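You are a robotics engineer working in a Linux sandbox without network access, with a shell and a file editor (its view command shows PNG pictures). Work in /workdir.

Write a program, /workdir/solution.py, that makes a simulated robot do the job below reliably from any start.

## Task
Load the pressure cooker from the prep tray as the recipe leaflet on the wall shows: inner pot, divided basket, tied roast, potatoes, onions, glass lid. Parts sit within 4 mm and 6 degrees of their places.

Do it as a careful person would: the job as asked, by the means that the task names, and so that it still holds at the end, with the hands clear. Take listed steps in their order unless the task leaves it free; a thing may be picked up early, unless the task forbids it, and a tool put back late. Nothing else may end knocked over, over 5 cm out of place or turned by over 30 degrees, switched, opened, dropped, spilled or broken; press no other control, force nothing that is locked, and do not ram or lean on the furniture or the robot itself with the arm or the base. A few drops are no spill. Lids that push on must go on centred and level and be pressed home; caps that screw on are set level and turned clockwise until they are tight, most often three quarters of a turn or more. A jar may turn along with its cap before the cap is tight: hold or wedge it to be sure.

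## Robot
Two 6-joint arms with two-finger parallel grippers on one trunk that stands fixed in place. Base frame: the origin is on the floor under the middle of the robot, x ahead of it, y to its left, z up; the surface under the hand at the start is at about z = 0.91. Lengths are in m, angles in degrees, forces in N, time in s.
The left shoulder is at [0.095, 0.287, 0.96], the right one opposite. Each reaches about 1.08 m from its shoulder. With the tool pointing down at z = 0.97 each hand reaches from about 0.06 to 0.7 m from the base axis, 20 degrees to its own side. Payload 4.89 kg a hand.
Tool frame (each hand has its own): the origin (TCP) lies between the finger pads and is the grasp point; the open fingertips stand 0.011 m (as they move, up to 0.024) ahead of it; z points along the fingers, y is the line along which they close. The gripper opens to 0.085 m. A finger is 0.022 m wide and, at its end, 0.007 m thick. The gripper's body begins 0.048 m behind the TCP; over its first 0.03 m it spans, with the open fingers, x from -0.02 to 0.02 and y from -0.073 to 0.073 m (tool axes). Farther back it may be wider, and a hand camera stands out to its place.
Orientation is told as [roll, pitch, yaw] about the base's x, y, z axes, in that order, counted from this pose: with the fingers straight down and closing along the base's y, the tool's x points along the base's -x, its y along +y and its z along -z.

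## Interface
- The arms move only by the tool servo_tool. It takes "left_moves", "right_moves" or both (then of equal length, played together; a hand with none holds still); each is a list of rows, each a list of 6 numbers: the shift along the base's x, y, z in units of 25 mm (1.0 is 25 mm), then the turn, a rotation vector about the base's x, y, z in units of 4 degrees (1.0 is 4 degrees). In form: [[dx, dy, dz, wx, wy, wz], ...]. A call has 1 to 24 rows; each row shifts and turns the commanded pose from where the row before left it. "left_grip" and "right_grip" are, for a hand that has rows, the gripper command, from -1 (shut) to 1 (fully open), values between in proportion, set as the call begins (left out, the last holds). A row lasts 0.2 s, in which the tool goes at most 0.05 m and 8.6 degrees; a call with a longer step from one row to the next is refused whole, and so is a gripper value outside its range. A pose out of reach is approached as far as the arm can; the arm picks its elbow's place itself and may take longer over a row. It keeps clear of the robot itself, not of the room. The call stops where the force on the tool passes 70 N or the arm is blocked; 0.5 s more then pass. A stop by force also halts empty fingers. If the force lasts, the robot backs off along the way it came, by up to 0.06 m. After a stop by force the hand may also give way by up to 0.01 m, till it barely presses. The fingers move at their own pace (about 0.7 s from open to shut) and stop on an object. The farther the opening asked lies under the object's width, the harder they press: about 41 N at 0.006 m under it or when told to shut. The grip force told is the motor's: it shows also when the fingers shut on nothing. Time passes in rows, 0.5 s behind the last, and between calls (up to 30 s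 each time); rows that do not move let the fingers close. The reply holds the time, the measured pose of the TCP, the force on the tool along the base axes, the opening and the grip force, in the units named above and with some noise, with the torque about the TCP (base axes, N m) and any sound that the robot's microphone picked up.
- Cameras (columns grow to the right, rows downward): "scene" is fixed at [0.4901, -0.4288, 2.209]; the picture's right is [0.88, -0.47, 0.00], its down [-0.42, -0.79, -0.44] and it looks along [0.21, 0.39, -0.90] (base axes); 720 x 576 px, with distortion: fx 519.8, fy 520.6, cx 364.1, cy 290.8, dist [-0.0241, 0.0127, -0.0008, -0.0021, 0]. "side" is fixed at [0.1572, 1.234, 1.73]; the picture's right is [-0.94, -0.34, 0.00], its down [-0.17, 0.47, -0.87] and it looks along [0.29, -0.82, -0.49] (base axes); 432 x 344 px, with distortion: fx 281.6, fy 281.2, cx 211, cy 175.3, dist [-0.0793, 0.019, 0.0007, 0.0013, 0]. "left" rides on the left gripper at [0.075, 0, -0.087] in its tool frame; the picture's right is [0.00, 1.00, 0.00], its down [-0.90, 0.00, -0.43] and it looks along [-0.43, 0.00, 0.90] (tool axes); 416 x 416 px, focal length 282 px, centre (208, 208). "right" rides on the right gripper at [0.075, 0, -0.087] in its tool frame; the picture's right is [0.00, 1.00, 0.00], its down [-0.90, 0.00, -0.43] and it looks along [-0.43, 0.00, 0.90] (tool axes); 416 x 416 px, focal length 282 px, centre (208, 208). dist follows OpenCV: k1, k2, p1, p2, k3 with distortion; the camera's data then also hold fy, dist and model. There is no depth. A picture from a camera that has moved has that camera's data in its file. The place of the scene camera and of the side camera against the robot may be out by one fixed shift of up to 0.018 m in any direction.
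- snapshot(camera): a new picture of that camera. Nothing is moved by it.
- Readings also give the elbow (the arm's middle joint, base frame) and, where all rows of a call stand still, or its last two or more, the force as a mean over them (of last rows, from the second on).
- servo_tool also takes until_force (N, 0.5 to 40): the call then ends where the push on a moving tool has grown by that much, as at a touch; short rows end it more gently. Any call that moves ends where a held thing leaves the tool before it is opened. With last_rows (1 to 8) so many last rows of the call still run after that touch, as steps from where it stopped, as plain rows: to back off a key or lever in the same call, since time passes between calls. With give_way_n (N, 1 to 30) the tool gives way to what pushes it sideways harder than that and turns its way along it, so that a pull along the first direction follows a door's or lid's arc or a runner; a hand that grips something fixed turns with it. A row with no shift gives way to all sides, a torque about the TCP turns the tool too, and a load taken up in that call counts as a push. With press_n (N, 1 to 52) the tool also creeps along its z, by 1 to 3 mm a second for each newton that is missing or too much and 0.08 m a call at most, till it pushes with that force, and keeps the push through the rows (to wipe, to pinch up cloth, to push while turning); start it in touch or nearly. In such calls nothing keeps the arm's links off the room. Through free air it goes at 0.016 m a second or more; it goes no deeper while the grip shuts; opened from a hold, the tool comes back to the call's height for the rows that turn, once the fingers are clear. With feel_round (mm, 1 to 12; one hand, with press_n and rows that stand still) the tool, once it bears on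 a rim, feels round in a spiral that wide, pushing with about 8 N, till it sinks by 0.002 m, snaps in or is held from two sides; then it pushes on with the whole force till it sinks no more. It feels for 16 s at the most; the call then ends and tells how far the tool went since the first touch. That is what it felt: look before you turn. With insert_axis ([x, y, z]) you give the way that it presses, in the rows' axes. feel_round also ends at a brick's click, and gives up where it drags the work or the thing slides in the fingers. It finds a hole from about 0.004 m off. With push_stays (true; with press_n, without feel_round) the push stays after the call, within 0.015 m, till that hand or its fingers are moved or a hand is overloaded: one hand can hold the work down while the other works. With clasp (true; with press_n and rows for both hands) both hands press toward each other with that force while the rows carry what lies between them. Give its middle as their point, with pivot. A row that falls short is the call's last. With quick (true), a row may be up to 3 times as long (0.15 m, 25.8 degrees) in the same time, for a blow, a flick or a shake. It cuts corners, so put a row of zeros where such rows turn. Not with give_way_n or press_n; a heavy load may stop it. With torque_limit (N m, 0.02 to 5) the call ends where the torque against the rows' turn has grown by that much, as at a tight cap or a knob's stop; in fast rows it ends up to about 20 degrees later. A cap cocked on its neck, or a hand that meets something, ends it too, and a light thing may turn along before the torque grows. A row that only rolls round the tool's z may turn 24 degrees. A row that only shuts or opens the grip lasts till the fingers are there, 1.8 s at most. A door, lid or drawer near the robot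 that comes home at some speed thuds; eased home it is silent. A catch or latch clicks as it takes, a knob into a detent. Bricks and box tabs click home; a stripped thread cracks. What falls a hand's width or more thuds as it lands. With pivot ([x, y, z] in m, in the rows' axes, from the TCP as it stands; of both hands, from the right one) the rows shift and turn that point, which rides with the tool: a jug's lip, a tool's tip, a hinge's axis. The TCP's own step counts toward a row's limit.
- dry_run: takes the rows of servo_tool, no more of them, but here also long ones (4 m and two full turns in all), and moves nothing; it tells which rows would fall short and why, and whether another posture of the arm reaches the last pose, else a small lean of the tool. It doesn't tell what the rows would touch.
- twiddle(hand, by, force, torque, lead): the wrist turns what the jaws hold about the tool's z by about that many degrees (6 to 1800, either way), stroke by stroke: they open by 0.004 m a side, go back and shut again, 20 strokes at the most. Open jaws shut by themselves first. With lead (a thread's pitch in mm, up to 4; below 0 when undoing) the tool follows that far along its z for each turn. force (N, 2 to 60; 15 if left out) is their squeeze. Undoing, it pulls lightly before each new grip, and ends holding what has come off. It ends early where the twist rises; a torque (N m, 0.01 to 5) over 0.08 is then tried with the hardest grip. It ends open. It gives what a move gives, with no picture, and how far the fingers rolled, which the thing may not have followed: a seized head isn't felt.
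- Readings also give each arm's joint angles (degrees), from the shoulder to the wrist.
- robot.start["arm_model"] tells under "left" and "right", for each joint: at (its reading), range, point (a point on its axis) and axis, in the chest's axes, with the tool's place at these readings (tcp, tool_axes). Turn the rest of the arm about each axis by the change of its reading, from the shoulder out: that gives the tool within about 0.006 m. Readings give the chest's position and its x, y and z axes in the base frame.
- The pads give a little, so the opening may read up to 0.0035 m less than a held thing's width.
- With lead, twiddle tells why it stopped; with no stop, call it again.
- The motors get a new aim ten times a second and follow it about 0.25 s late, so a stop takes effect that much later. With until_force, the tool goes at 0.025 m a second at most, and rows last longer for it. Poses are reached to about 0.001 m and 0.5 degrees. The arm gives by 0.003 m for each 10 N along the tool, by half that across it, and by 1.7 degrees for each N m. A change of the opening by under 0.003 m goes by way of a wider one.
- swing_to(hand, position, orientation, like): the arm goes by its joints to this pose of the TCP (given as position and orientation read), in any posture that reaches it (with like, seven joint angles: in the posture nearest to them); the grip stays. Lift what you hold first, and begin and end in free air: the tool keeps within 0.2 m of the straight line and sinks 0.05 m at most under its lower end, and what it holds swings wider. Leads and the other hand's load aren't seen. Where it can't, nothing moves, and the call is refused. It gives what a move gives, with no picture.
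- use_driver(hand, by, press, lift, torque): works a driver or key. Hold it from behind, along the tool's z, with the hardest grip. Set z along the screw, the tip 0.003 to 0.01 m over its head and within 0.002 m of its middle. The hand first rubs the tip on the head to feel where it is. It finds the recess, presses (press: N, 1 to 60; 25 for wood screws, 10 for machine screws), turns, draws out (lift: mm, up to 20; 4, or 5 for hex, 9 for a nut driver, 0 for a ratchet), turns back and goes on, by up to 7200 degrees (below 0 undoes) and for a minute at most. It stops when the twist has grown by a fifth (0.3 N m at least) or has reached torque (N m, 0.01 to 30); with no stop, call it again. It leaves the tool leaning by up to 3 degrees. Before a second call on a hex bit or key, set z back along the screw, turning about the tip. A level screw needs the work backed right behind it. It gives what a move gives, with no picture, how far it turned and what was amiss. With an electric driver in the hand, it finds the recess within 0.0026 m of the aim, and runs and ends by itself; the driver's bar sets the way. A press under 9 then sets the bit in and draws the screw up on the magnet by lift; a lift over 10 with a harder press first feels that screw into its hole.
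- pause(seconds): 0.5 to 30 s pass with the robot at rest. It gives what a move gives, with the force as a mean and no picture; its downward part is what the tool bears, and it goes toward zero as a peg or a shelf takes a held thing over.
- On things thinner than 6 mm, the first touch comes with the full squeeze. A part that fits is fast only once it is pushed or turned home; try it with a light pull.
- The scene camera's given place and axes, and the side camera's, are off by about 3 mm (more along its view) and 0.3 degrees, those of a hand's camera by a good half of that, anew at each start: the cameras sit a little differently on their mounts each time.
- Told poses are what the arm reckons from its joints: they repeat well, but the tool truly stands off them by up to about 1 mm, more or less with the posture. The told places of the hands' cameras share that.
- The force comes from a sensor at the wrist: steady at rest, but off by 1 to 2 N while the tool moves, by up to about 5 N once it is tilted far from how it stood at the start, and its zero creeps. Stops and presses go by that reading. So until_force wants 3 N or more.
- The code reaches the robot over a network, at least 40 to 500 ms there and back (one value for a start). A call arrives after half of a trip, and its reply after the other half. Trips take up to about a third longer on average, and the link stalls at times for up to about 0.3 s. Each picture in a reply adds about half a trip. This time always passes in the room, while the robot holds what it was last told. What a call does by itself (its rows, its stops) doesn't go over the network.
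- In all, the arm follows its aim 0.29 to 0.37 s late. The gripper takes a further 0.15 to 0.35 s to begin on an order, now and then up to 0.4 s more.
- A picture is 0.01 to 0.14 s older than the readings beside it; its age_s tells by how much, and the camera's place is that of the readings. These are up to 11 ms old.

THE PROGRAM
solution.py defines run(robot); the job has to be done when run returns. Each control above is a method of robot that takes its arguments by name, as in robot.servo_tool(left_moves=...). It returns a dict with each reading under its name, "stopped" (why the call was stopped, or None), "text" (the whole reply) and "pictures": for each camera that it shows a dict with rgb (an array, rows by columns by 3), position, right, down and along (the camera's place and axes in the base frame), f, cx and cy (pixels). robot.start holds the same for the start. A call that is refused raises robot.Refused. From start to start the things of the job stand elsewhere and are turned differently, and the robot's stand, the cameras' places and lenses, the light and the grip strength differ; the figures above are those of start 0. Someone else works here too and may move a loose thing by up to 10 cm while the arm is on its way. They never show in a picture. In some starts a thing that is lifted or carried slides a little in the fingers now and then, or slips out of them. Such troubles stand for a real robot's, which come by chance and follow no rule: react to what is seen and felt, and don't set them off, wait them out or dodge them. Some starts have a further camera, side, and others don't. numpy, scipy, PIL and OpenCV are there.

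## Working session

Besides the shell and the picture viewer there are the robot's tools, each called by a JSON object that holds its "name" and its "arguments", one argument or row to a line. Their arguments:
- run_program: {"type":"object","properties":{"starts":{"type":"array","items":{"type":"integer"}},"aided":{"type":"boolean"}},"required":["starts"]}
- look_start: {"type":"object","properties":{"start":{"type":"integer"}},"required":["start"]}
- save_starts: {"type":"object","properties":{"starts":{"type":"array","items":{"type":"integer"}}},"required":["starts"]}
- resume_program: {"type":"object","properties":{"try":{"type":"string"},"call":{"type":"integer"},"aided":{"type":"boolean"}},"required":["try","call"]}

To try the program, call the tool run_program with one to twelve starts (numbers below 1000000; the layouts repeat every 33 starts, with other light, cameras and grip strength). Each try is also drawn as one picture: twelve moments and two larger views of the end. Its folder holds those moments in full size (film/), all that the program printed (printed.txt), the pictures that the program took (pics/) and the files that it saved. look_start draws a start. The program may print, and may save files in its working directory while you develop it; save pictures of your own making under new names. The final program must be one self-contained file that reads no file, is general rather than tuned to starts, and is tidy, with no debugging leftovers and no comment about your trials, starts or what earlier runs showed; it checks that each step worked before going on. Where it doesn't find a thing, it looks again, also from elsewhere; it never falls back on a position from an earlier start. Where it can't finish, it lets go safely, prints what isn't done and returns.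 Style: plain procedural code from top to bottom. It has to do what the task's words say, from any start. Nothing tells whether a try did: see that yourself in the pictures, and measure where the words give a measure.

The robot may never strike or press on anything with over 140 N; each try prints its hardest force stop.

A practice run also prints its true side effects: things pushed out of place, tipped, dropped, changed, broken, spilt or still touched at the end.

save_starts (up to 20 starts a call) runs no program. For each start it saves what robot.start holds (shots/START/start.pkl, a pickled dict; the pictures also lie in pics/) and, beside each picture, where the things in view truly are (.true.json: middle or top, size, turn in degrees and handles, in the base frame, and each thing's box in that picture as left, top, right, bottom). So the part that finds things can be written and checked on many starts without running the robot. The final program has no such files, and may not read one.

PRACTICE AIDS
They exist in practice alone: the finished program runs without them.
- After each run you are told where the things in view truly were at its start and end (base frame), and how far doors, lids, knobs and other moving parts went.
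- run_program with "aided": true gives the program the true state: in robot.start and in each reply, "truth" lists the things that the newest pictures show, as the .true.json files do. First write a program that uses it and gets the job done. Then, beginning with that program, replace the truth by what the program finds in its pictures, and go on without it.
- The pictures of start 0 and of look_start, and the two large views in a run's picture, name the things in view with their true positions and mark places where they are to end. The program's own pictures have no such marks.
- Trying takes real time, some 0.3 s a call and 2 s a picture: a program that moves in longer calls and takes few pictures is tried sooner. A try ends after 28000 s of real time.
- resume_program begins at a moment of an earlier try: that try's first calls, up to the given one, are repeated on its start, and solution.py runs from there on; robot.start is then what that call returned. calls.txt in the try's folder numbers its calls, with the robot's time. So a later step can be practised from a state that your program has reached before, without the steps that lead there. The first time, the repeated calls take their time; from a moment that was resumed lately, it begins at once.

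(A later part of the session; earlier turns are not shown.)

{"name": "run_program", "arguments": {
  "starts": [736,759,761,763,767,770,773,777,780,785,788]
}}

```text
start 736: the program ran to its end; ended at 1004 s after 398 calls; force stops 0; side effects: none; picture: runs/071_start736/film.png
truly, at the start (base frame, m): inner pot middle [0.436, 0.61, 0.992], turned -85.0 degrees; roasting basket middle [0.379, 0.36, 0.977], turned 114.0 degrees; basket divider middle [0.4, 0.114, 0.955], turned -91.0 degrees; basket divider middle [0.399, 0.069, 0.955], turned -91.0 degrees; tied roast middle [0.374, 0.003, 0.942], turned 177.0 degrees; red potato middle [0.351, -0.086, 0.935], turned -91.0 degrees; white onion middle [0.441, -0.089, 0.936], turned -91.0 degrees; red potato middle [0.312, -0.171, 0.935], turned -108.0 degrees; white onion middle [0.446, -0.272, 0.932], turned 44.0 degrees; glass lid middle [0.704, 0.556, 0.935], turned -90.0 degrees; minus key middle [0.56, 0.309, 1.068], slid to -0.0 (shut 0.0, open 0.002); plus key middle [0.557, 0.222, 1.068], slid to -0.0 (shut 0.0, open 0.002); rice key middle [0.56, 0.301, 1.022], slid to -0.0 (shut 0.0, open 0.002); meat key middle [0.558, 0.266, 1.022], slid to -0.0 (shut 0.0, open 0.002); steam key middle [0.557, 0.23, 1.022], slid to -0.0 (shut 0.0, open 0.002); sear key middle [0.56, 0.301, 0.993], slid to -0.0 (shut 0.0, open 0.002)
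truly, at the end (base frame, m): inner pot middle [0.715, 0.259, 1.078], turned -92.0 degrees; roasting basket middle [0.713, 0.26, 1.065], turned 88.0 degrees; basket divider middle [0.716, 0.296, 1.055], turned -92.0 degrees; basket divider middle [0.715, 0.225, 1.055], turned -92.0 degrees; tied roast middle [0.713, 0.26, 1.042], turned 177.0 degrees; red potato middle [0.735, 0.196, 1.035], turned -169.0 degrees; white onion middle [0.741, 0.322, 1.036], turned -19.0 degrees; red potato middle [0.686, 0.199, 1.035], turned 140.0 degrees; white onion middle [0.692, 0.326, 1.036], turned 155.0 degrees; glass lid middle [0.715, 0.259, 1.179], turned -92.0 degrees
truly, parts that move: minus key slides from 0 (shut) to 2 (open) mm: -0 at the start, -0 to -0 on the way, -0 at the end; plus key slides from 0 (shut) to 2 (open) mm: -0 at the start, -0 to -0 on the way, -0 at the end; rice key slides from 0 (shut) to 2 (open) mm: -0 at the start, -0 to -0 on the way, -0 at the end; meat key slides from 0 (shut) to 2 (open) mm: -0 at the start, -0 to -0 on the way, -0 at the end; steam key slides from 0 (shut) to 2 (open) mm: -0 at the start, -0 to -0 on the way, -0 at the end; sear key slides from 0 (shut) to 2 (open) mm: -0 at the start, -0 to -0 on the way, -0 at the end; box front inner flap turns from 0 (shut) to 150 (open) degrees: -0 at the start, -0 to -0 on the way, -0 at the end; box near outer flap turns from 0 (shut) to 150 (open) degrees: 6.4 at the start, 6.4 to 6.4 on the way, 6.4 at the end
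The cooker is loaded.

start 759: the program ran to its end; ended at 1056 s after 431 calls; force stops 0; side effects: none; picture: runs/071_start759/film.png
truly, at the start (base frame, m): inner pot middle [0.426, 0.654, 0.992], turned -82.0 degrees; roasting basket middle [0.394, 0.347, 0.979], turned 97.0 degrees; basket divider middle [0.404, 0.161, 0.955], turned -90.0 degrees; basket divider middle [0.404, 0.116, 0.955], turned -90.0 degrees; tied roast middle [0.403, 0.043, 0.942], turned 2.0 degrees; red potato middle [0.358, -0.041, 0.935], turned -90.0 degrees; white onion middle [0.448, -0.042, 0.936], turned -90.0 degrees; red potato middle [0.358, -0.109, 0.935], turned -40.0 degrees; white onion middle [0.434, -0.257, 0.932], turned -104.0 degrees; glass lid middle [0.704, 0.606, 0.935], turned -90.0 degrees; plus key middle [0.557, 0.272, 1.068], slid to -0.0 (shut 0.0, open 0.002); minus key middle [0.56, 0.359, 1.068], slid to -0.0 (shut 0.0, open 0.002); beef roast middle [0.679, -0.344, 0.94]; rice paddle middle [0.568, -0.112, 0.915], turned -87.0 degrees; steam key middle [0.557, 0.28, 1.022], slid to -0.0 (shut 0.0, open 0.002); side plate middle [0.68, -0.35, 0.92], turned -90.0 degrees
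truly, at the end (base frame, m): inner pot middle [0.715, 0.311, 1.078], turned -94.0 degrees; roasting basket middle [0.715, 0.311, 1.065], turned 87.0 degrees; basket divider middle [0.716, 0.346, 1.055], turned -92.0 degrees; basket divider middle [0.713, 0.276, 1.055], turned -93.0 degrees; tied roast middle [0.717, 0.311, 1.042], turned -4.0 degrees; red potato middle [0.737, 0.246, 1.035], turned -109.0 degrees; white onion middle [0.744, 0.374, 1.036], turned -3.0 degrees; red potato middle [0.687, 0.247, 1.035], turned -158.0 degrees; white onion middle [0.693, 0.375, 1.036], turned 5.0 degrees; glass lid middle [0.715, 0.311, 1.179], turned -94.0 degrees; rice key middle [0.56, 0.351, 1.022], slid to -0.0 (shut 0.0, open 0.002); meat key middle [0.558, 0.316, 1.022], slid to -0.0 (shut 0.0, open 0.002); sear key middle [0.56, 0.351, 0.993], slid to -0.0 (shut 0.0, open 0.002); steam key middle [0.557, 0.28, 1.022], slid to -0.0 (shut 0.0, open 0.002); slow key middle [0.558, 0.316, 0.993], slid to -0.0 (shut 0.0, open 0.002); warm key middle [0.557, 0.28, 0.993], slid to -0.0 (shut 0.0, open 0.002)
truly, parts that move: plus key slides from 0 (shut) to 2 (open) mm: -0 at the start, -0 to -0 on the way, -0 at the end; minus key slides from 0 (shut) to 2 (open) mm: -0 at the start, -0 to -0 on the way, -0 at the end; steam key slides from 0 (shut) to 2 (open) mm: -0 at the start, -0 to -0 on the way, -0 at the end; meat key slides from 0 (shut) to 2 (open) mm: -0 at the start, -0 to -0 on the way, -0 at the end; rice key slides from 0 (shut) to 2 (open) mm: -0 at the start, -0 to -0 on the way, -0 at the end; warm key slides from 0 (shut) to 2 (open) mm: -0 at the start, -0 to -0 on the way, -0 at the end; box near outer flap turns from 0 (shut) to 150 (open)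 degrees: 6.4 at the start, 6.4 to 6.4 on the way, 6.4 at the end; box front inner flap turns from 0 (shut) to 150 (open) degrees: -0 at the start, -0 to -0 on the way, -0 at the end
The cooker is loaded.

start 761: the program ran to its end; ended at 1426 s after 556 calls; force stops 0; side effects: none; picture: runs/071_start761/film.png
truly, at the start (base frame, m): inner pot middle [0.48, 0.515, 0.992], turned -82.0 degrees; roasting basket middle [0.413, 0.142, 0.979], turned 81.0 degrees; basket divider middle [0.453, 0.009, 0.955], turned -89.0 degrees; basket divider middle [0.455, -0.036, 0.955], turned -89.0 degrees; tied roast middle [0.456, -0.109, 0.942], turned 3.0 degrees; red potato middle [0.413, -0.194, 0.935], turned -89.0 degrees; white onion middle [0.503, -0.192, 0.936], turned -89.0 degrees; red potato middle [0.532, -0.376, 0.931], turned -65.0 degrees; white onion middle [0.414, -0.266, 0.936], turned -116.0 degrees; glass lid middle [0.754, 0.456, 0.935], turned -90.0 degrees; minus key middle [0.61, 0.209, 1.068], slid to -0.0 (shut 0.0, open 0.002); rice key middle [0.61, 0.201, 1.022], slid to -0.0 (shut 0.0, open 0.002); meat key middle [0.608, 0.165, 1.022], slid to -0.0 (shut 0.0, open 0.002); steam key middle [0.607, 0.129, 1.022], slid to -0.0 (shut 0.0, open 0.002); sear key middle [0.61, 0.201, 0.993], slid to -0.0 (shut 0.0, open 0.002); slow key middle [0.608, 0.165, 0.993], slid to -0.0 (shut 0.0, open 0.002)
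truly, at the end (base frame, m): inner pot middle [0.765, 0.16, 1.078], turned -91.0 degrees; roasting basket middle [0.765, 0.16, 1.065], turned 88.0 degrees; basket divider middle [0.764, 0.125, 1.055], turned -92.0 degrees; basket divider middle [0.765, 0.196, 1.055], turned -92.0 degrees; tied roast middle [0.763, 0.16, 1.042], turned -1.0 degrees; red potato middle [0.788, 0.097, 1.035], turned 93.0 degrees; white onion middle [0.792, 0.224, 1.036], turned -16.0 degrees; red potato middle [0.738, 0.096, 1.035], turned 171.0 degrees; white onion middle [0.741, 0.225, 1.036], turned -3.0 degrees; glass lid middle [0.765, 0.16, 1.179], turned -92.0 degrees
truly, parts that move: minus key slides from 0 (shut) to 2 (open) mm: -0 at the start, -0 to -0 on the way, -0 at the end; rice key slides from 0 (shut) to 2 (open) mm: -0 at the start, -0 to -0 on the way, -0 at the end; meat key slides from 0 (shut) to 2 (open) mm: -0 at the start, -0 to -0 on the way, -0 at the end; steam key slides from 0 (shut) to 2 (open) mm: -0 at the start, -0 to -0 on the way, -0 at the end; sear key slides from 0 (shut) to 2 (open) mm: -0 at the start, -0 to -0 on the way, -0 at the end; slow key slides from 0 (shut) to 2 (open) mm: -0 at the start, -0 to -0 on the way, -0 at the end; box front inner flap turns from 0 (shut) to 150 (open) degrees: -0 at the start, -0 to -0 on the way, -0 at the end; box near outer flap turns from 0 (shut) to 150 (open) degrees: 6.4 at the start, 6.4 to 6.4 on the way, 6.4 at the end
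first potato: stopped in row 6 (left hand): the held thing left the tool; the commanded pose is now the measured one
first potato: not seen in its place
lid: stopped in row 6 (left hand): the held thing left the tool; the commanded pose is now the measured one
lid: not seen in its place
The cooker is loaded.

start 763: the program ran to its end; ended at 949 s after 439 calls; force stops 0; side effects: none; picture: runs/071_start763/film.png
truly, at the start (base frame, m): inner pot middle [0.48, 0.715, 0.992], turned -82.0 degrees; roasting basket middle [0.465, 0.345, 0.979], turned -90.0 degrees; basket divider middle [0.465, 0.205, 0.955], turned -90.0 degrees; basket divider middle [0.465, 0.16, 0.955], turned -90.0 degrees; tied roast middle [0.465, 0.087, 0.942], turned 2.0 degrees; red potato middle [0.42, 0.003, 0.935], turned -90.0 degrees; white onion middle [0.51, 0.003, 0.936], turned -90.0 degrees; red potato middle [0.34, -0.099, 0.932], turned 15.0 degrees; white onion middle [0.478, -0.177, 0.932], turned -68.0 degrees; glass lid middle [0.754, 0.656, 0.935], turned -90.0 degrees; minus key middle [0.61, 0.409, 1.068], slid to -0.0 (shut 0.0, open 0.002); plus key middle [0.607, 0.322, 1.068], slid to -0.0 (shut 0.0, open 0.002); rice key middle [0.61, 0.401, 1.022], slid to -0.0 (shut 0.0, open 0.002); meat key middle [0.608, 0.366, 1.022], slid to -0.0 (shut 0.0, open 0.002); steam key middle [0.607, 0.33, 1.022], slid to -0.0 (shut 0.0, open 0.002); sear key middle [0.61, 0.401, 0.993], slid to -0.0 (shut 0.0, open 0.002)
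truly, at the end (base frame, m): inner pot middle [0.764, 0.36, 1.078], turned -91.0 degrees; roasting basket middle [0.763, 0.359, 1.065], turned -92.0 degrees; basket divider middle [0.764, 0.394, 1.055], turned -92.0 degrees; basket divider middle [0.762, 0.323, 1.055], turned -92.0 degrees; tied roast middle [0.761, 0.357, 1.042], turned -4.0 degrees; red potato middle [0.785, 0.294, 1.035], turned -168.0 degrees; white onion middle [0.792, 0.42, 1.036], turned -17.0 degrees; red potato middle [0.735, 0.295, 1.035], turned -105.0 degrees; white onion middle [0.74, 0.423, 1.036], turned 40.0 degrees; glass lid middle [0.765, 0.36, 1.179], turned -91.0 degrees
truly, parts that move: minus key slides from 0 (shut) to 2 (open) mm: -0 at the start, -0 to -0 on the way, -0 at the end; plus key slides from 0 (shut) to 2 (open) mm: -0 at the start, -0 to -0 on the way, -0 at the end; rice key slides from 0 (shut) to 2 (open) mm: -0 at the start, -0 to -0 on the way, -0 at the end; meat key slides from 0 (shut) to 2 (open) mm: -0 at the start, -0 to -0 on the way, -0 at the end; steam key slides from 0 (shut) to 2 (open) mm: -0 at the start, -0 to -0 on the way, -0 at the end; sear key slides from 0 (shut) to 2 (open) mm: -0 at the start, -0 to -0 on the way, -0 at the end; box near outer flap turns from 0 (shut) to 150 (open) degrees: 6.4 at the start, 6.4 to 6.4 on the way, 6.4 at the end; pot sensor slides from 0 (shut) to 4 (open) mm: -0 at the start, -0 to 4 on the way, 4 at the end
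The cooker is loaded.

start 767: the program ran to its end; ended at 1032 s after 478 calls; force stops 0; side effects: none; picture: runs/071_start767/film.png
truly, at the start (base frame, m): inner pot middle [0.528, 0.451, 0.992], turned -83.0 degrees; roasting basket middle [0.508, 0.097, 0.979], turned -90.0 degrees; basket divider middle [0.509, -0.043, 0.955], turned -90.0 degrees; basket divider middle [0.509, -0.088, 0.955], turned -90.0 degrees; tied roast middle [0.509, -0.161, 0.942], turned 2.0 degrees; red potato middle [0.465, -0.246, 0.935], turned -90.0 degrees; white onion middle [0.555, -0.245, 0.936], turned -90.0 degrees; red potato middle [0.472, -0.45, 0.931], turned -170.0 degrees; white onion middle [0.585, -0.46, 0.932], turned -1.0 degrees; glass lid middle [0.804, 0.406, 0.935], turned -90.0 degrees; plus key middle [0.657, 0.072, 1.068], slid to -0.0 (shut 0.0, open 0.002); minus key middle [0.66, 0.159, 1.068], slid to -0.0 (shut 0.0, open 0.002); steam key middle [0.657, 0.08, 1.022], slid to -0.0 (shut 0.0, open 0.002); meat key middle [0.658, 0.116, 1.022], slid to -0.0 (shut 0.0, open 0.002); rice key middle [0.66, 0.151, 1.022], slid to -0.0 (shut 0.0, open 0.002); warm key middle [0.657, 0.08, 0.993], slid to -0.0 (shut 0.0, open 0.002)
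truly, at the end (base frame, m): inner pot middle [0.814, 0.11, 1.078], turned -93.0 degrees; roasting basket middle [0.814, 0.109, 1.065], turned -93.0 degrees; basket divider middle [0.816, 0.145, 1.055], turned -93.0 degrees; basket divider middle [0.813, 0.073, 1.055], turned -93.0 degrees; tied roast middle [0.815, 0.108, 1.042], turned -1.0 degrees; red potato middle [0.837, 0.043, 1.035], turned -150.0 degrees; white onion middle [0.843, 0.171, 1.036], turned -18.0 degrees; red potato middle [0.787, 0.046, 1.035], turned 79.0 degrees; white onion middle [0.792, 0.174, 1.036], turned 110.0 degrees; glass lid middle [0.814, 0.11, 1.179], turned -93.0 degrees
truly, parts that move: plus key slides from 0 (shut) to 2 (open) mm: -0 at the start, -0 to -0 on the way, -0 at the end; minus key slides from 0 (shut) to 2 (open) mm: -0 at the start, -0 to -0 on the way, -0 at the end; steam key slides from 0 (shut) to 2 (open) mm: -0 at the start, -0 to -0 on the way, -0 at the end; meat key slides from 0 (shut) to 2 (open) mm: -0 at the start, -0 to -0 on the way, -0 at the end; rice key slides from 0 (shut) to 2 (open) mm: -0 at the start, -0 to -0 on the way, -0 at the end; warm key slides from 0 (shut) to 2 (open) mm: -0 at the start, -0 to -0 on the way, -0 at the end; box front inner flap turns from 0 (shut) to 150 (open) degrees: -0 at the start, -0 to -0 on the way, -0 at the end; box near outer flap turns from 0 (shut) to 150 (open) degrees: 6.4 at the start, 6.4 to 6.4 on the way, 6.4 at the end
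The cooker is loaded.

start 770: the program ran to its end; ended at 1000 s after 450 calls; force stops 0; side effects: none; picture: runs/071_start770/film.png
truly, at the start (base frame, m): inner pot middle [0.403, 0.846, 0.992], turned 1.0 degrees; roasting basket middle [0.372, 0.456, 0.979], turned 15.0 degrees; basket divider middle [0.399, 0.276, 0.955], turned -91.0 degrees; basket divider middle [0.398, 0.231, 0.955], turned -91.0 degrees; tied roast middle [0.397, 0.158, 0.942], turned 1.0 degrees; red potato middle [0.351, 0.075, 0.935], turned -91.0 degrees; white onion middle [0.441, 0.074, 0.936], turned -91.0 degrees; red potato middle [0.341, -0.012, 0.935], turned -133.0 degrees; white onion middle [0.487, -0.137, 0.932], turned -2.0 degrees; glass lid middle [0.704, 0.706, 0.935], turned -90.0 degrees; minus key middle [0.56, 0.459, 1.068], slid to -0.0 (shut 0.0, open 0.002); beef roast middle [0.679, -0.244, 0.94]; plus key middle [0.557, 0.372, 1.068], slid to -0.0 (shut 0.0, open 0.002); side plate middle [0.68, -0.25, 0.92], turned -90.0 degrees; rice key middle [0.56, 0.451, 1.022], slid to -0.0 (shut 0.0, open 0.002); meat key middle [0.558, 0.416, 1.022], slid to -0.0 (shut 0.0, open 0.002)
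truly, at the end (base frame, m): inner pot middle [0.716, 0.411, 1.078], turned -2.0 degrees; roasting basket middle [0.715, 0.411, 1.065], turned 88.0 degrees; basket divider middle [0.714, 0.376, 1.055], turned -92.0 degrees; basket divider middle [0.716, 0.446, 1.055], turned -92.0 degrees; tied roast middle [0.716, 0.411, 1.042], turned -2.0 degrees; red potato middle [0.688, 0.348, 1.035], turned 146.0 degrees; white onion middle [0.743, 0.473, 1.036], turned -33.0 degrees; red potato middle [0.737, 0.345, 1.035], turned -151.0 degrees; white onion middle [0.692, 0.475, 1.036], turned 108.0 degrees; glass lid middle [0.716, 0.411, 1.179], turned -93.0 degrees; rice key middle [0.56, 0.451, 1.022], slid to -0.0 (shut 0.0, open 0.002); meat key middle [0.558, 0.416, 1.022], slid to -0.0 (shut 0.0, open 0.002); steam key middle [0.557, 0.38, 1.022], slid to -0.0 (shut 0.0, open 0.002); sear key middle [0.56, 0.451, 0.993], slid to -0.0 (shut 0.0, open 0.002); cancel key middle [0.559, 0.441, 0.961], slid to -0.0 (shut 0.0, open 0.002); start key middle [0.557, 0.39, 0.961], slid to -0.0 (shut 0.0, open 0.002)
truly, parts that move: minus key slides from 0 (shut) to 2 (open) mm: -0 at the start, -0 to -0 on the way, -0 at the end; plus key slides from 0 (shut) to 2 (open) mm: -0 at the start, -0 to -0 on the way, -0 at the end; rice key slides from 0 (shut) to 2 (open) mm: -0 at the start, -0 to -0 on the way, -0 at the end; meat key slides from 0 (shut) to 2 (open) mm: -0 at the start, -0 to -0 on the way, -0 at the end; steam key slides from 0 (shut) to 2 (open) mm: -0 at the start, -0 to -0 on the way, -0 at the end; sear key slides from 0 (shut) to 2 (open) mm: -0 at the start, -0 to -0 on the way, -0 at the end; box near outer flap turns from 0 (shut) to 150 (open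) degrees: 6.4 at the start, 6.4 to 6.4 on the way, 6.4 at the end; slow key slides from 0 (shut) to 2 (open) mm: -0 at the start, -0 to -0 on the way, -0 at the end
first onion: the onion is no longer where it was seen
The cooker is loaded.

start 773: the program ran to its end; ended at 1206 s after 530 calls; force stops 0; side effects: none; picture: runs/071_start773/film.png
truly, at the start (base frame, m): inner pot middle [0.53, 0.465, 0.992], turned -82.0 degrees; roasting basket middle [0.499, 0.156, 0.979], turned 73.0 degrees; basket divider middle [0.515, -0.045, 0.955], turned -90.0 degrees; basket divider middle [0.515, -0.09, 0.955], turned -90.0 degrees; tied roast middle [0.515, -0.163, 0.942], turned 2.0 degrees; red potato middle [0.47, -0.247, 0.935], turned -90.0 degrees; white onion middle [0.56, -0.247, 0.936], turned -90.0 degrees; red potato middle [0.555, -0.42, 0.931], turned 157.0 degrees; white onion middle [0.56, -0.315, 0.936], turned -20.0 degrees; glass lid middle [0.804, 0.406, 0.935], turned -90.0 degrees; minus key middle [0.66, 0.159, 1.068], slid to -0.0 (shut 0.0, open 0.002); plus key middle [0.657, 0.071, 1.068], slid to -0.0 (shut 0.0, open 0.002); meat key middle [0.658, 0.115, 1.022], slid to -0.0 (shut 0.0, open 0.002); rice key middle [0.66, 0.151, 1.022], slid to -0.0 (shut 0.0, open 0.002); steam key middle [0.657, 0.079, 1.022], slid to -0.0 (shut 0.0, open 0.002); slow key middle [0.658, 0.115, 0.993], slid to -0.0 (shut 0.0, open 0.002)
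truly, at the end (base frame, m): inner pot middle [0.815, 0.112, 1.078], turned -91.0 degrees; roasting basket middle [0.816, 0.111, 1.065], turned 88.0 degrees; basket divider middle [0.815, 0.076, 1.055], turned -92.0 degrees; basket divider middle [0.817, 0.146, 1.055], turned -92.0 degrees; tied roast middle [0.818, 0.111, 1.042], turned -2.0 degrees; red potato middle [0.84, 0.047, 1.035], turned -168.0 degrees; white onion middle [0.843, 0.174, 1.036], turned 46.0 degrees; red potato middle [0.788, 0.048, 1.035], turned 75.0 degrees; white onion middle [0.793, 0.175, 1.036], turned 91.0 degrees; glass lid middle [0.815, 0.112, 1.179], turned -91.0 degrees
truly, parts that move: minus key slides from 0 (shut) to 2 (open) mm: -0 at the start, -0 to -0 on the way, -0 at the end; plus key slides from 0 (shut) to 2 (open) mm: -0 at the start, -0 to -0 on the way, -0 at the end; meat key slides from 0 (shut) to 2 (open) mm: -0 at the start, -0 to -0 on the way, -0 at the end; rice key slides from 0 (shut) to 2 (open) mm: -0 at the start, -0 to -0 on the way, -0 at the end; steam key slides from 0 (shut) to 2 (open) mm: -0 at the start, -0 to -0 on the way, -0 at the end; slow key slides from 0 (shut) to 2 (open) mm: -0 at the start, -0 to -0 on the way, -0 at the end; box front inner flap turns from 0 (shut) to 150 (open) degrees: -0 at the start, -0 to -0 on the way, -0 at the end; box near outer flap turns from 0 (shut) to 150 (open) degrees: 6.4 at the start, 6.4 to 6.4 on the way, 6.4 at the end
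The cooker is loaded.

start 777: the program ran to its end; ended at 1129 s after 512 calls; force stops 0; side effects: none; picture: runs/071_start777/film.png
truly, at the start (base frame, m): inner pot middle [0.53, 0.565, 0.992], turned -82.0 degrees; roasting basket middle [0.487, 0.212, 0.979], turned 64.0 degrees; basket divider middle [0.515, 0.055, 0.955], turned -90.0 degrees; basket divider middle [0.515, 0.01, 0.955], turned -90.0 degrees; tied roast middle [0.515, -0.063, 0.942], turned 2.0 degrees; red potato middle [0.47, -0.147, 0.935], turned -90.0 degrees; white onion middle [0.56, -0.147, 0.936], turned -90.0 degrees; red potato middle [0.401, -0.273, 0.931], turned 68.0 degrees; white onion middle [0.599, -0.372, 0.932], turned 132.0 degrees; glass lid middle [0.804, 0.506, 0.935], turned -90.0 degrees; minus key middle [0.66, 0.259, 1.068], slid to -0.0 (shut 0.0, open 0.002); plus key middle [0.657, 0.172, 1.068], slid to -0.0 (shut 0.0, open 0.002); rice key middle [0.66, 0.251, 1.022], slid to -0.0 (shut 0.0, open 0.002); meat key middle [0.658, 0.216, 1.022], slid to -0.0 (shut 0.0, open 0.002); steam key middle [0.657, 0.18, 1.022], slid to -0.0 (shut 0.0, open 0.002); sear key middle [0.66, 0.251, 0.993], slid to -0.0 (shut 0.0, open 0.002)
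truly, at the end (base frame, m): inner pot middle [0.814, 0.211, 1.078], turned -92.0 degrees; roasting basket middle [0.815, 0.21, 1.065], turned 88.0 degrees; basket divider middle [0.814, 0.174, 1.055], turned -92.0 degrees; basket divider middle [0.816, 0.245, 1.055], turned -92.0 degrees; tied roast middle [0.812, 0.21, 1.042], turned -2.0 degrees; red potato middle [0.838, 0.146, 1.035], turned -167.0 degrees; white onion middle [0.843, 0.273, 1.036], turned -20.0 degrees; red potato middle [0.786, 0.147, 1.035], turned -71.0 degrees; white onion middle [0.792, 0.274, 1.036], turned -112.0 degrees; glass lid middle [0.814, 0.211, 1.179], turned -92.0 degrees; minus key middle [0.66, 0.259, 1.068], slid to -0.0 (shut 0.0, open 0.002)
truly, parts that move: minus key slides from 0 (shut) to 2 (open) mm: -0 at the start, -0 to -0 on the way, -0 at the end; plus key slides from 0 (shut) to 2 (open) mm: -0 at the start, -0 to -0 on the way, -0 at the end; rice key slides from 0 (shut) to 2 (open) mm: -0 at the start, -0 to -0 on the way, -0 at the end; meat key slides from 0 (shut) to 2 (open) mm: -0 at the start, -0 to -0 on the way, -0 at the end; steam key slides from 0 (shut) to 2 (open) mm: -0 at the start, -0 to -0 on the way, -0 at the end; sear key slides from 0 (shut) to 2 (open) mm: -0 at the start, -0 to -0 on the way, -0 at the end; box front inner flap turns from 0 (shut) to 150 (open) degrees: -0 at the start, -0 to -0 on the way, -0 at the end; box near outer flap turns from 0 (shut) to 150 (open) degrees: 6.4 at the start, 6.4 to 6.4 on the way, 6.4 at the end
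roast: stopped in row 6 (left hand): the held thing left the tool; the commanded pose is now the measured one
roast: not seen in its place
The cooker is loaded.

start 780: the program ran to its end; ended at 1151 s after 529 calls; force stops 0; side effects: none; picture: runs/071_start780/film.png
truly, at the start (base frame, m): inner pot middle [0.53, 0.465, 0.992], turned -82.0 degrees; roasting basket middle [0.482, 0.218, 0.977], turned -91.0 degrees; basket divider middle [0.515, -0.045, 0.955], turned -90.0 degrees; basket divider middle [0.515, -0.09, 0.955], turned -90.0 degrees; tied roast middle [0.515, -0.163, 0.942], turned 2.0 degrees; red potato middle [0.47, -0.247, 0.935], turned -90.0 degrees; white onion middle [0.56, -0.247, 0.936], turned -90.0 degrees; red potato middle [0.469, -0.426, 0.931], turned -68.0 degrees; white onion middle [0.56, -0.315, 0.936], turned -20.0 degrees; glass lid middle [0.804, 0.406, 0.935], turned -90.0 degrees; plus key middle [0.657, 0.072, 1.068], slid to -0.0 (shut 0.0, open 0.002); minus key middle [0.66, 0.159, 1.068], slid to -0.0 (shut 0.0, open 0.002); meat key middle [0.658, 0.116, 1.022], slid to -0.0 (shut 0.0, open 0.002); steam key middle [0.657, 0.08, 1.022], slid to -0.0 (shut 0.0, open 0.002); rice key middle [0.66, 0.151, 1.022], slid to -0.0 (shut 0.0, open 0.002); slow key middle [0.658, 0.116, 0.993], slid to -0.0 (shut 0.0, open 0.002)
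truly, at the end (base frame, m): inner pot middle [0.815, 0.11, 1.078], turned -92.0 degrees; roasting basket middle [0.815, 0.109, 1.065], turned -92.0 degrees; basket divider middle [0.817, 0.145, 1.055], turned -92.0 degrees; basket divider middle [0.815, 0.075, 1.055], turned -92.0 degrees; tied roast middle [0.815, 0.11, 1.042], turned -2.0 degrees; red potato middle [0.838, 0.045, 1.035], turned -165.0 degrees; white onion middle [0.791, 0.174, 1.036], turned 35.0 degrees; red potato middle [0.789, 0.044, 1.035], turned 166.0 degrees; white onion middle [0.843, 0.172, 1.036], turned 121.0 degrees; glass lid middle [0.815, 0.11, 1.179], turned -92.0 degrees
truly, parts that move: plus key slides from 0 (shut) to 2 (open) mm: -0 at the start, -0 to -0 on the way, -0 at the end; minus key slides from 0 (shut) to 2 (open) mm: -0 at the start, -0 to -0 on the way, -0 at the end; meat key slides from 0 (shut) to 2 (open) mm: -0 at the start, -0 to -0 on the way, -0 at the end; steam key slides from 0 (shut) to 2 (open) mm: -0 at the start, -0 to -0 on the way, -0 at the end; rice key slides from 0 (shut) to 2 (open) mm: -0 at the start, -0 to -0 on the way, -0 at the end; slow key slides from 0 (shut) to 2 (open) mm: -0 at the start, -0 to -0 on the way, -0 at the end; box front inner flap turns from 0 (shut) to 150 (open) degrees: -0 at the start, -0 to -0 on the way, -0 at the end; box near outer flap turns from 0 (shut) to 150 (open) degrees: 6.4 at the start, 6.4 to 6.4 on the way, 6.4 at the end
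The cooker is loaded.

start 785: the program ran to its end; ended at 1302 s after 557 calls; force stops 0; side effects: none; picture: runs/071_start785/film.png
truly, at the start (base frame, m): inner pot middle [0.443, 0.693, 0.992], turned 5.0 degrees; roasting basket middle [0.453, 0.351, 0.979], turned -89.0 degrees; basket divider middle [0.457, 0.211, 0.955], turned -89.0 degrees; basket divider middle [0.458, 0.166, 0.955], turned -89.0 degrees; tied roast middle [0.436, 0.092, 0.942], turned 170.0 degrees; red potato middle [0.416, 0.008, 0.935], turned -89.0 degrees; white onion middle [0.506, 0.01, 0.936], turned -89.0 degrees; red potato middle [0.418, -0.06, 0.935], turned -39.0 degrees; white onion middle [0.427, -0.167, 0.932], turned 89.0 degrees; glass lid middle [0.755, 0.656, 0.935], turned -90.0 degrees; plus key middle [0.607, 0.321, 1.068], slid to -0.0 (shut 0.0, open 0.002); minus key middle [0.61, 0.409, 1.068], slid to -0.0 (shut 0.0, open 0.002); meat key middle [0.608, 0.365, 1.022], slid to -0.0 (shut 0.0, open 0.002); steam key middle [0.607, 0.329, 1.022], slid to -0.0 (shut 0.0, open 0.002); rice key middle [0.61, 0.401, 1.022], slid to -0.0 (shut 0.0, open 0.002); slow key middle [0.608, 0.365, 0.993], slid to -0.0 (shut 0.0, open 0.002)
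truly, at the end (base frame, m): inner pot middle [0.765, 0.36, 1.078], turned -2.0 degrees; roasting basket middle [0.765, 0.359, 1.065], turned -92.0 degrees; basket divider middle [0.766, 0.394, 1.055], turned -93.0 degrees; basket divider middle [0.763, 0.324, 1.055], turned -92.0 degrees; tied roast middle [0.763, 0.359, 1.042], turned 179.0 degrees; red potato middle [0.736, 0.295, 1.035], turned -120.0 degrees; white onion middle [0.792, 0.422, 1.036], turned -16.0 degrees; red potato middle [0.786, 0.295, 1.035], turned -119.0 degrees; white onion middle [0.741, 0.424, 1.036], turned -143.0 degrees; glass lid middle [0.765, 0.36, 1.179], turned -93.0 degrees; rice key middle [0.609, 0.402, 1.022], slid to -0.0 (shut 0.0, open 0.002); meat key middle [0.608, 0.366, 1.022], slid to -0.0 (shut 0.0, open 0.002); steam key middle [0.606, 0.33, 1.022], slid to -0.0 (shut 0.0, open 0.002); sear key middle [0.609, 0.402, 0.993], slid to -0.0 (shut 0.0, open 0.002); slow key middle [0.608, 0.366, 0.993], slid to -0.0 (shut 0.0, open 0.002); warm key middle [0.606, 0.33, 0.993], slid to -0.0 (shut 0.0, open 0.002)
truly, parts that move: plus key slides from 0 (shut) to 2 (open) mm: -0 at the start, -0 to -0 on the way, -0 at the end; minus key slides from 0 (shut) to 2 (open) mm: -0 at the start, -0 to -0 on the way, -0 at the end; meat key slides from 0 (shut) to 2 (open) mm: -0 at the start, -0 to -0 on the way, -0 at the end; steam key slides from 0 (shut) to 2 (open) mm: -0 at the start, -0 to -0 on the way, -0 at the end; rice key slides from 0 (shut) to 2 (open) mm: -0 at the start, -0 to -0 on the way, -0 at the end; slow key slides from 0 (shut) to 2 (open) mm: -0 at the start, -0 to -0 on the way, -0 at the end; sear key slides from 0 (shut) to 2 (open) mm: -0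 at the start, -0 to -0 on the way, -0 at the end; pot sensor slides from 0 (shut) to 4 (open) mm: -0 at the start, -0 to -0 on the way, -0 at the end
first potato: the potato is no longer where it was seen
The cooker is loaded.

start 788: the program ran to its end; ended at 798 s after 344 calls; force stops 0; side effects: none; picture: runs/071_start788/film.png
truly, at the start (base frame, m): inner pot middle [0.43, 0.715, 0.992], turned -82.0 degrees; roasting basket middle [0.397, 0.355, 0.979], turned -98.0 degrees; basket divider middle [0.407, 0.213, 0.955], turned -90.0 degrees; basket divider middle [0.407, 0.168, 0.955], turned -90.0 degrees; tied roast middle [0.373, 0.111, 0.942], turned -8.0 degrees; red potato middle [0.364, 0.015, 0.935], turned -88.0 degrees; white onion middle [0.452, 0.011, 0.936], turned -90.0 degrees; red potato middle [0.494, 0.098, 0.935], turned -45.0 degrees; white onion middle [0.475, -0.071, 0.936], turned 70.0 degrees; glass lid middle [0.704, 0.656, 0.935], turned -90.0 degrees; plus key middle [0.557, 0.322, 1.068], slid to -0.0 (shut 0.0, open 0.002); beef roast middle [0.679, -0.294, 0.94]; minus key middle [0.56, 0.409, 1.068], slid to -0.0 (shut 0.0, open 0.002); side plate middle [0.68, -0.3, 0.92], turned -90.0 degrees; steam key middle [0.557, 0.33, 1.022], slid to -0.0 (shut 0.0, open 0.002); meat key middle [0.558, 0.365, 1.022], slid to -0.0 (shut 0.0, open 0.002)
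truly, at the end (base frame, m): inner pot middle [0.715, 0.36, 1.078], turned -93.0 degrees; roasting basket middle [0.715, 0.36, 1.065], turned -92.0 degrees; basket divider middle [0.715, 0.394, 1.055], turned -92.0 degrees; basket divider middle [0.713, 0.324, 1.055], turned -92.0 degrees; tied roast middle [0.715, 0.36, 1.042], turned -2.0 degrees; red potato middle [0.686, 0.297, 1.035], turned 157.0 degrees; white onion middle [0.741, 0.422, 1.036], turned -4.0 degrees; red potato middle [0.738, 0.295, 1.035], turned -76.0 degrees; white onion middle [0.693, 0.425, 1.036], turned -176.0 degrees; glass lid middle [0.715, 0.36, 1.179], turned -93.0 degrees; cancel key middle [0.559, 0.391, 0.961], slid to -0.0 (shut 0.0, open 0.002)
truly, parts that move: plus key slides from 0 (shut) to 2 (open) mm: -0 at the start, -0 to -0 on the way, -0 at the end; minus key slides from 0 (shut) to 2 (open) mm: -0 at the start, -0 to -0 on the way, -0 at the end; steam key slides from 0 (shut) to 2 (open) mm: -0 at the start, -0 to -0 on the way, -0 at the end; meat key slides from 0 (shut) to 2 (open) mm: -0 at the start, -0 to -0 on the way, -0 at the end; rice key slides from 0 (shut) to 2 (open) mm: -0 at the start, -0 to -0 on the way, -0 at the end; warm key slides from 0 (shut) to 2 (open) mm: -0 at the start, -0 to -0 on the way, -0 at the end; box near outer flap turns from 0 (shut) to 150 (open) degrees: 6.4 at the start, 6.4 to 6.4 on the way, 6.4 at the end; box front inner flap turns from 0 (shut) to 150 (open) degrees: -0 at the start, -0 to -0 on the way, -0 at the end
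The cooker is loaded.
```

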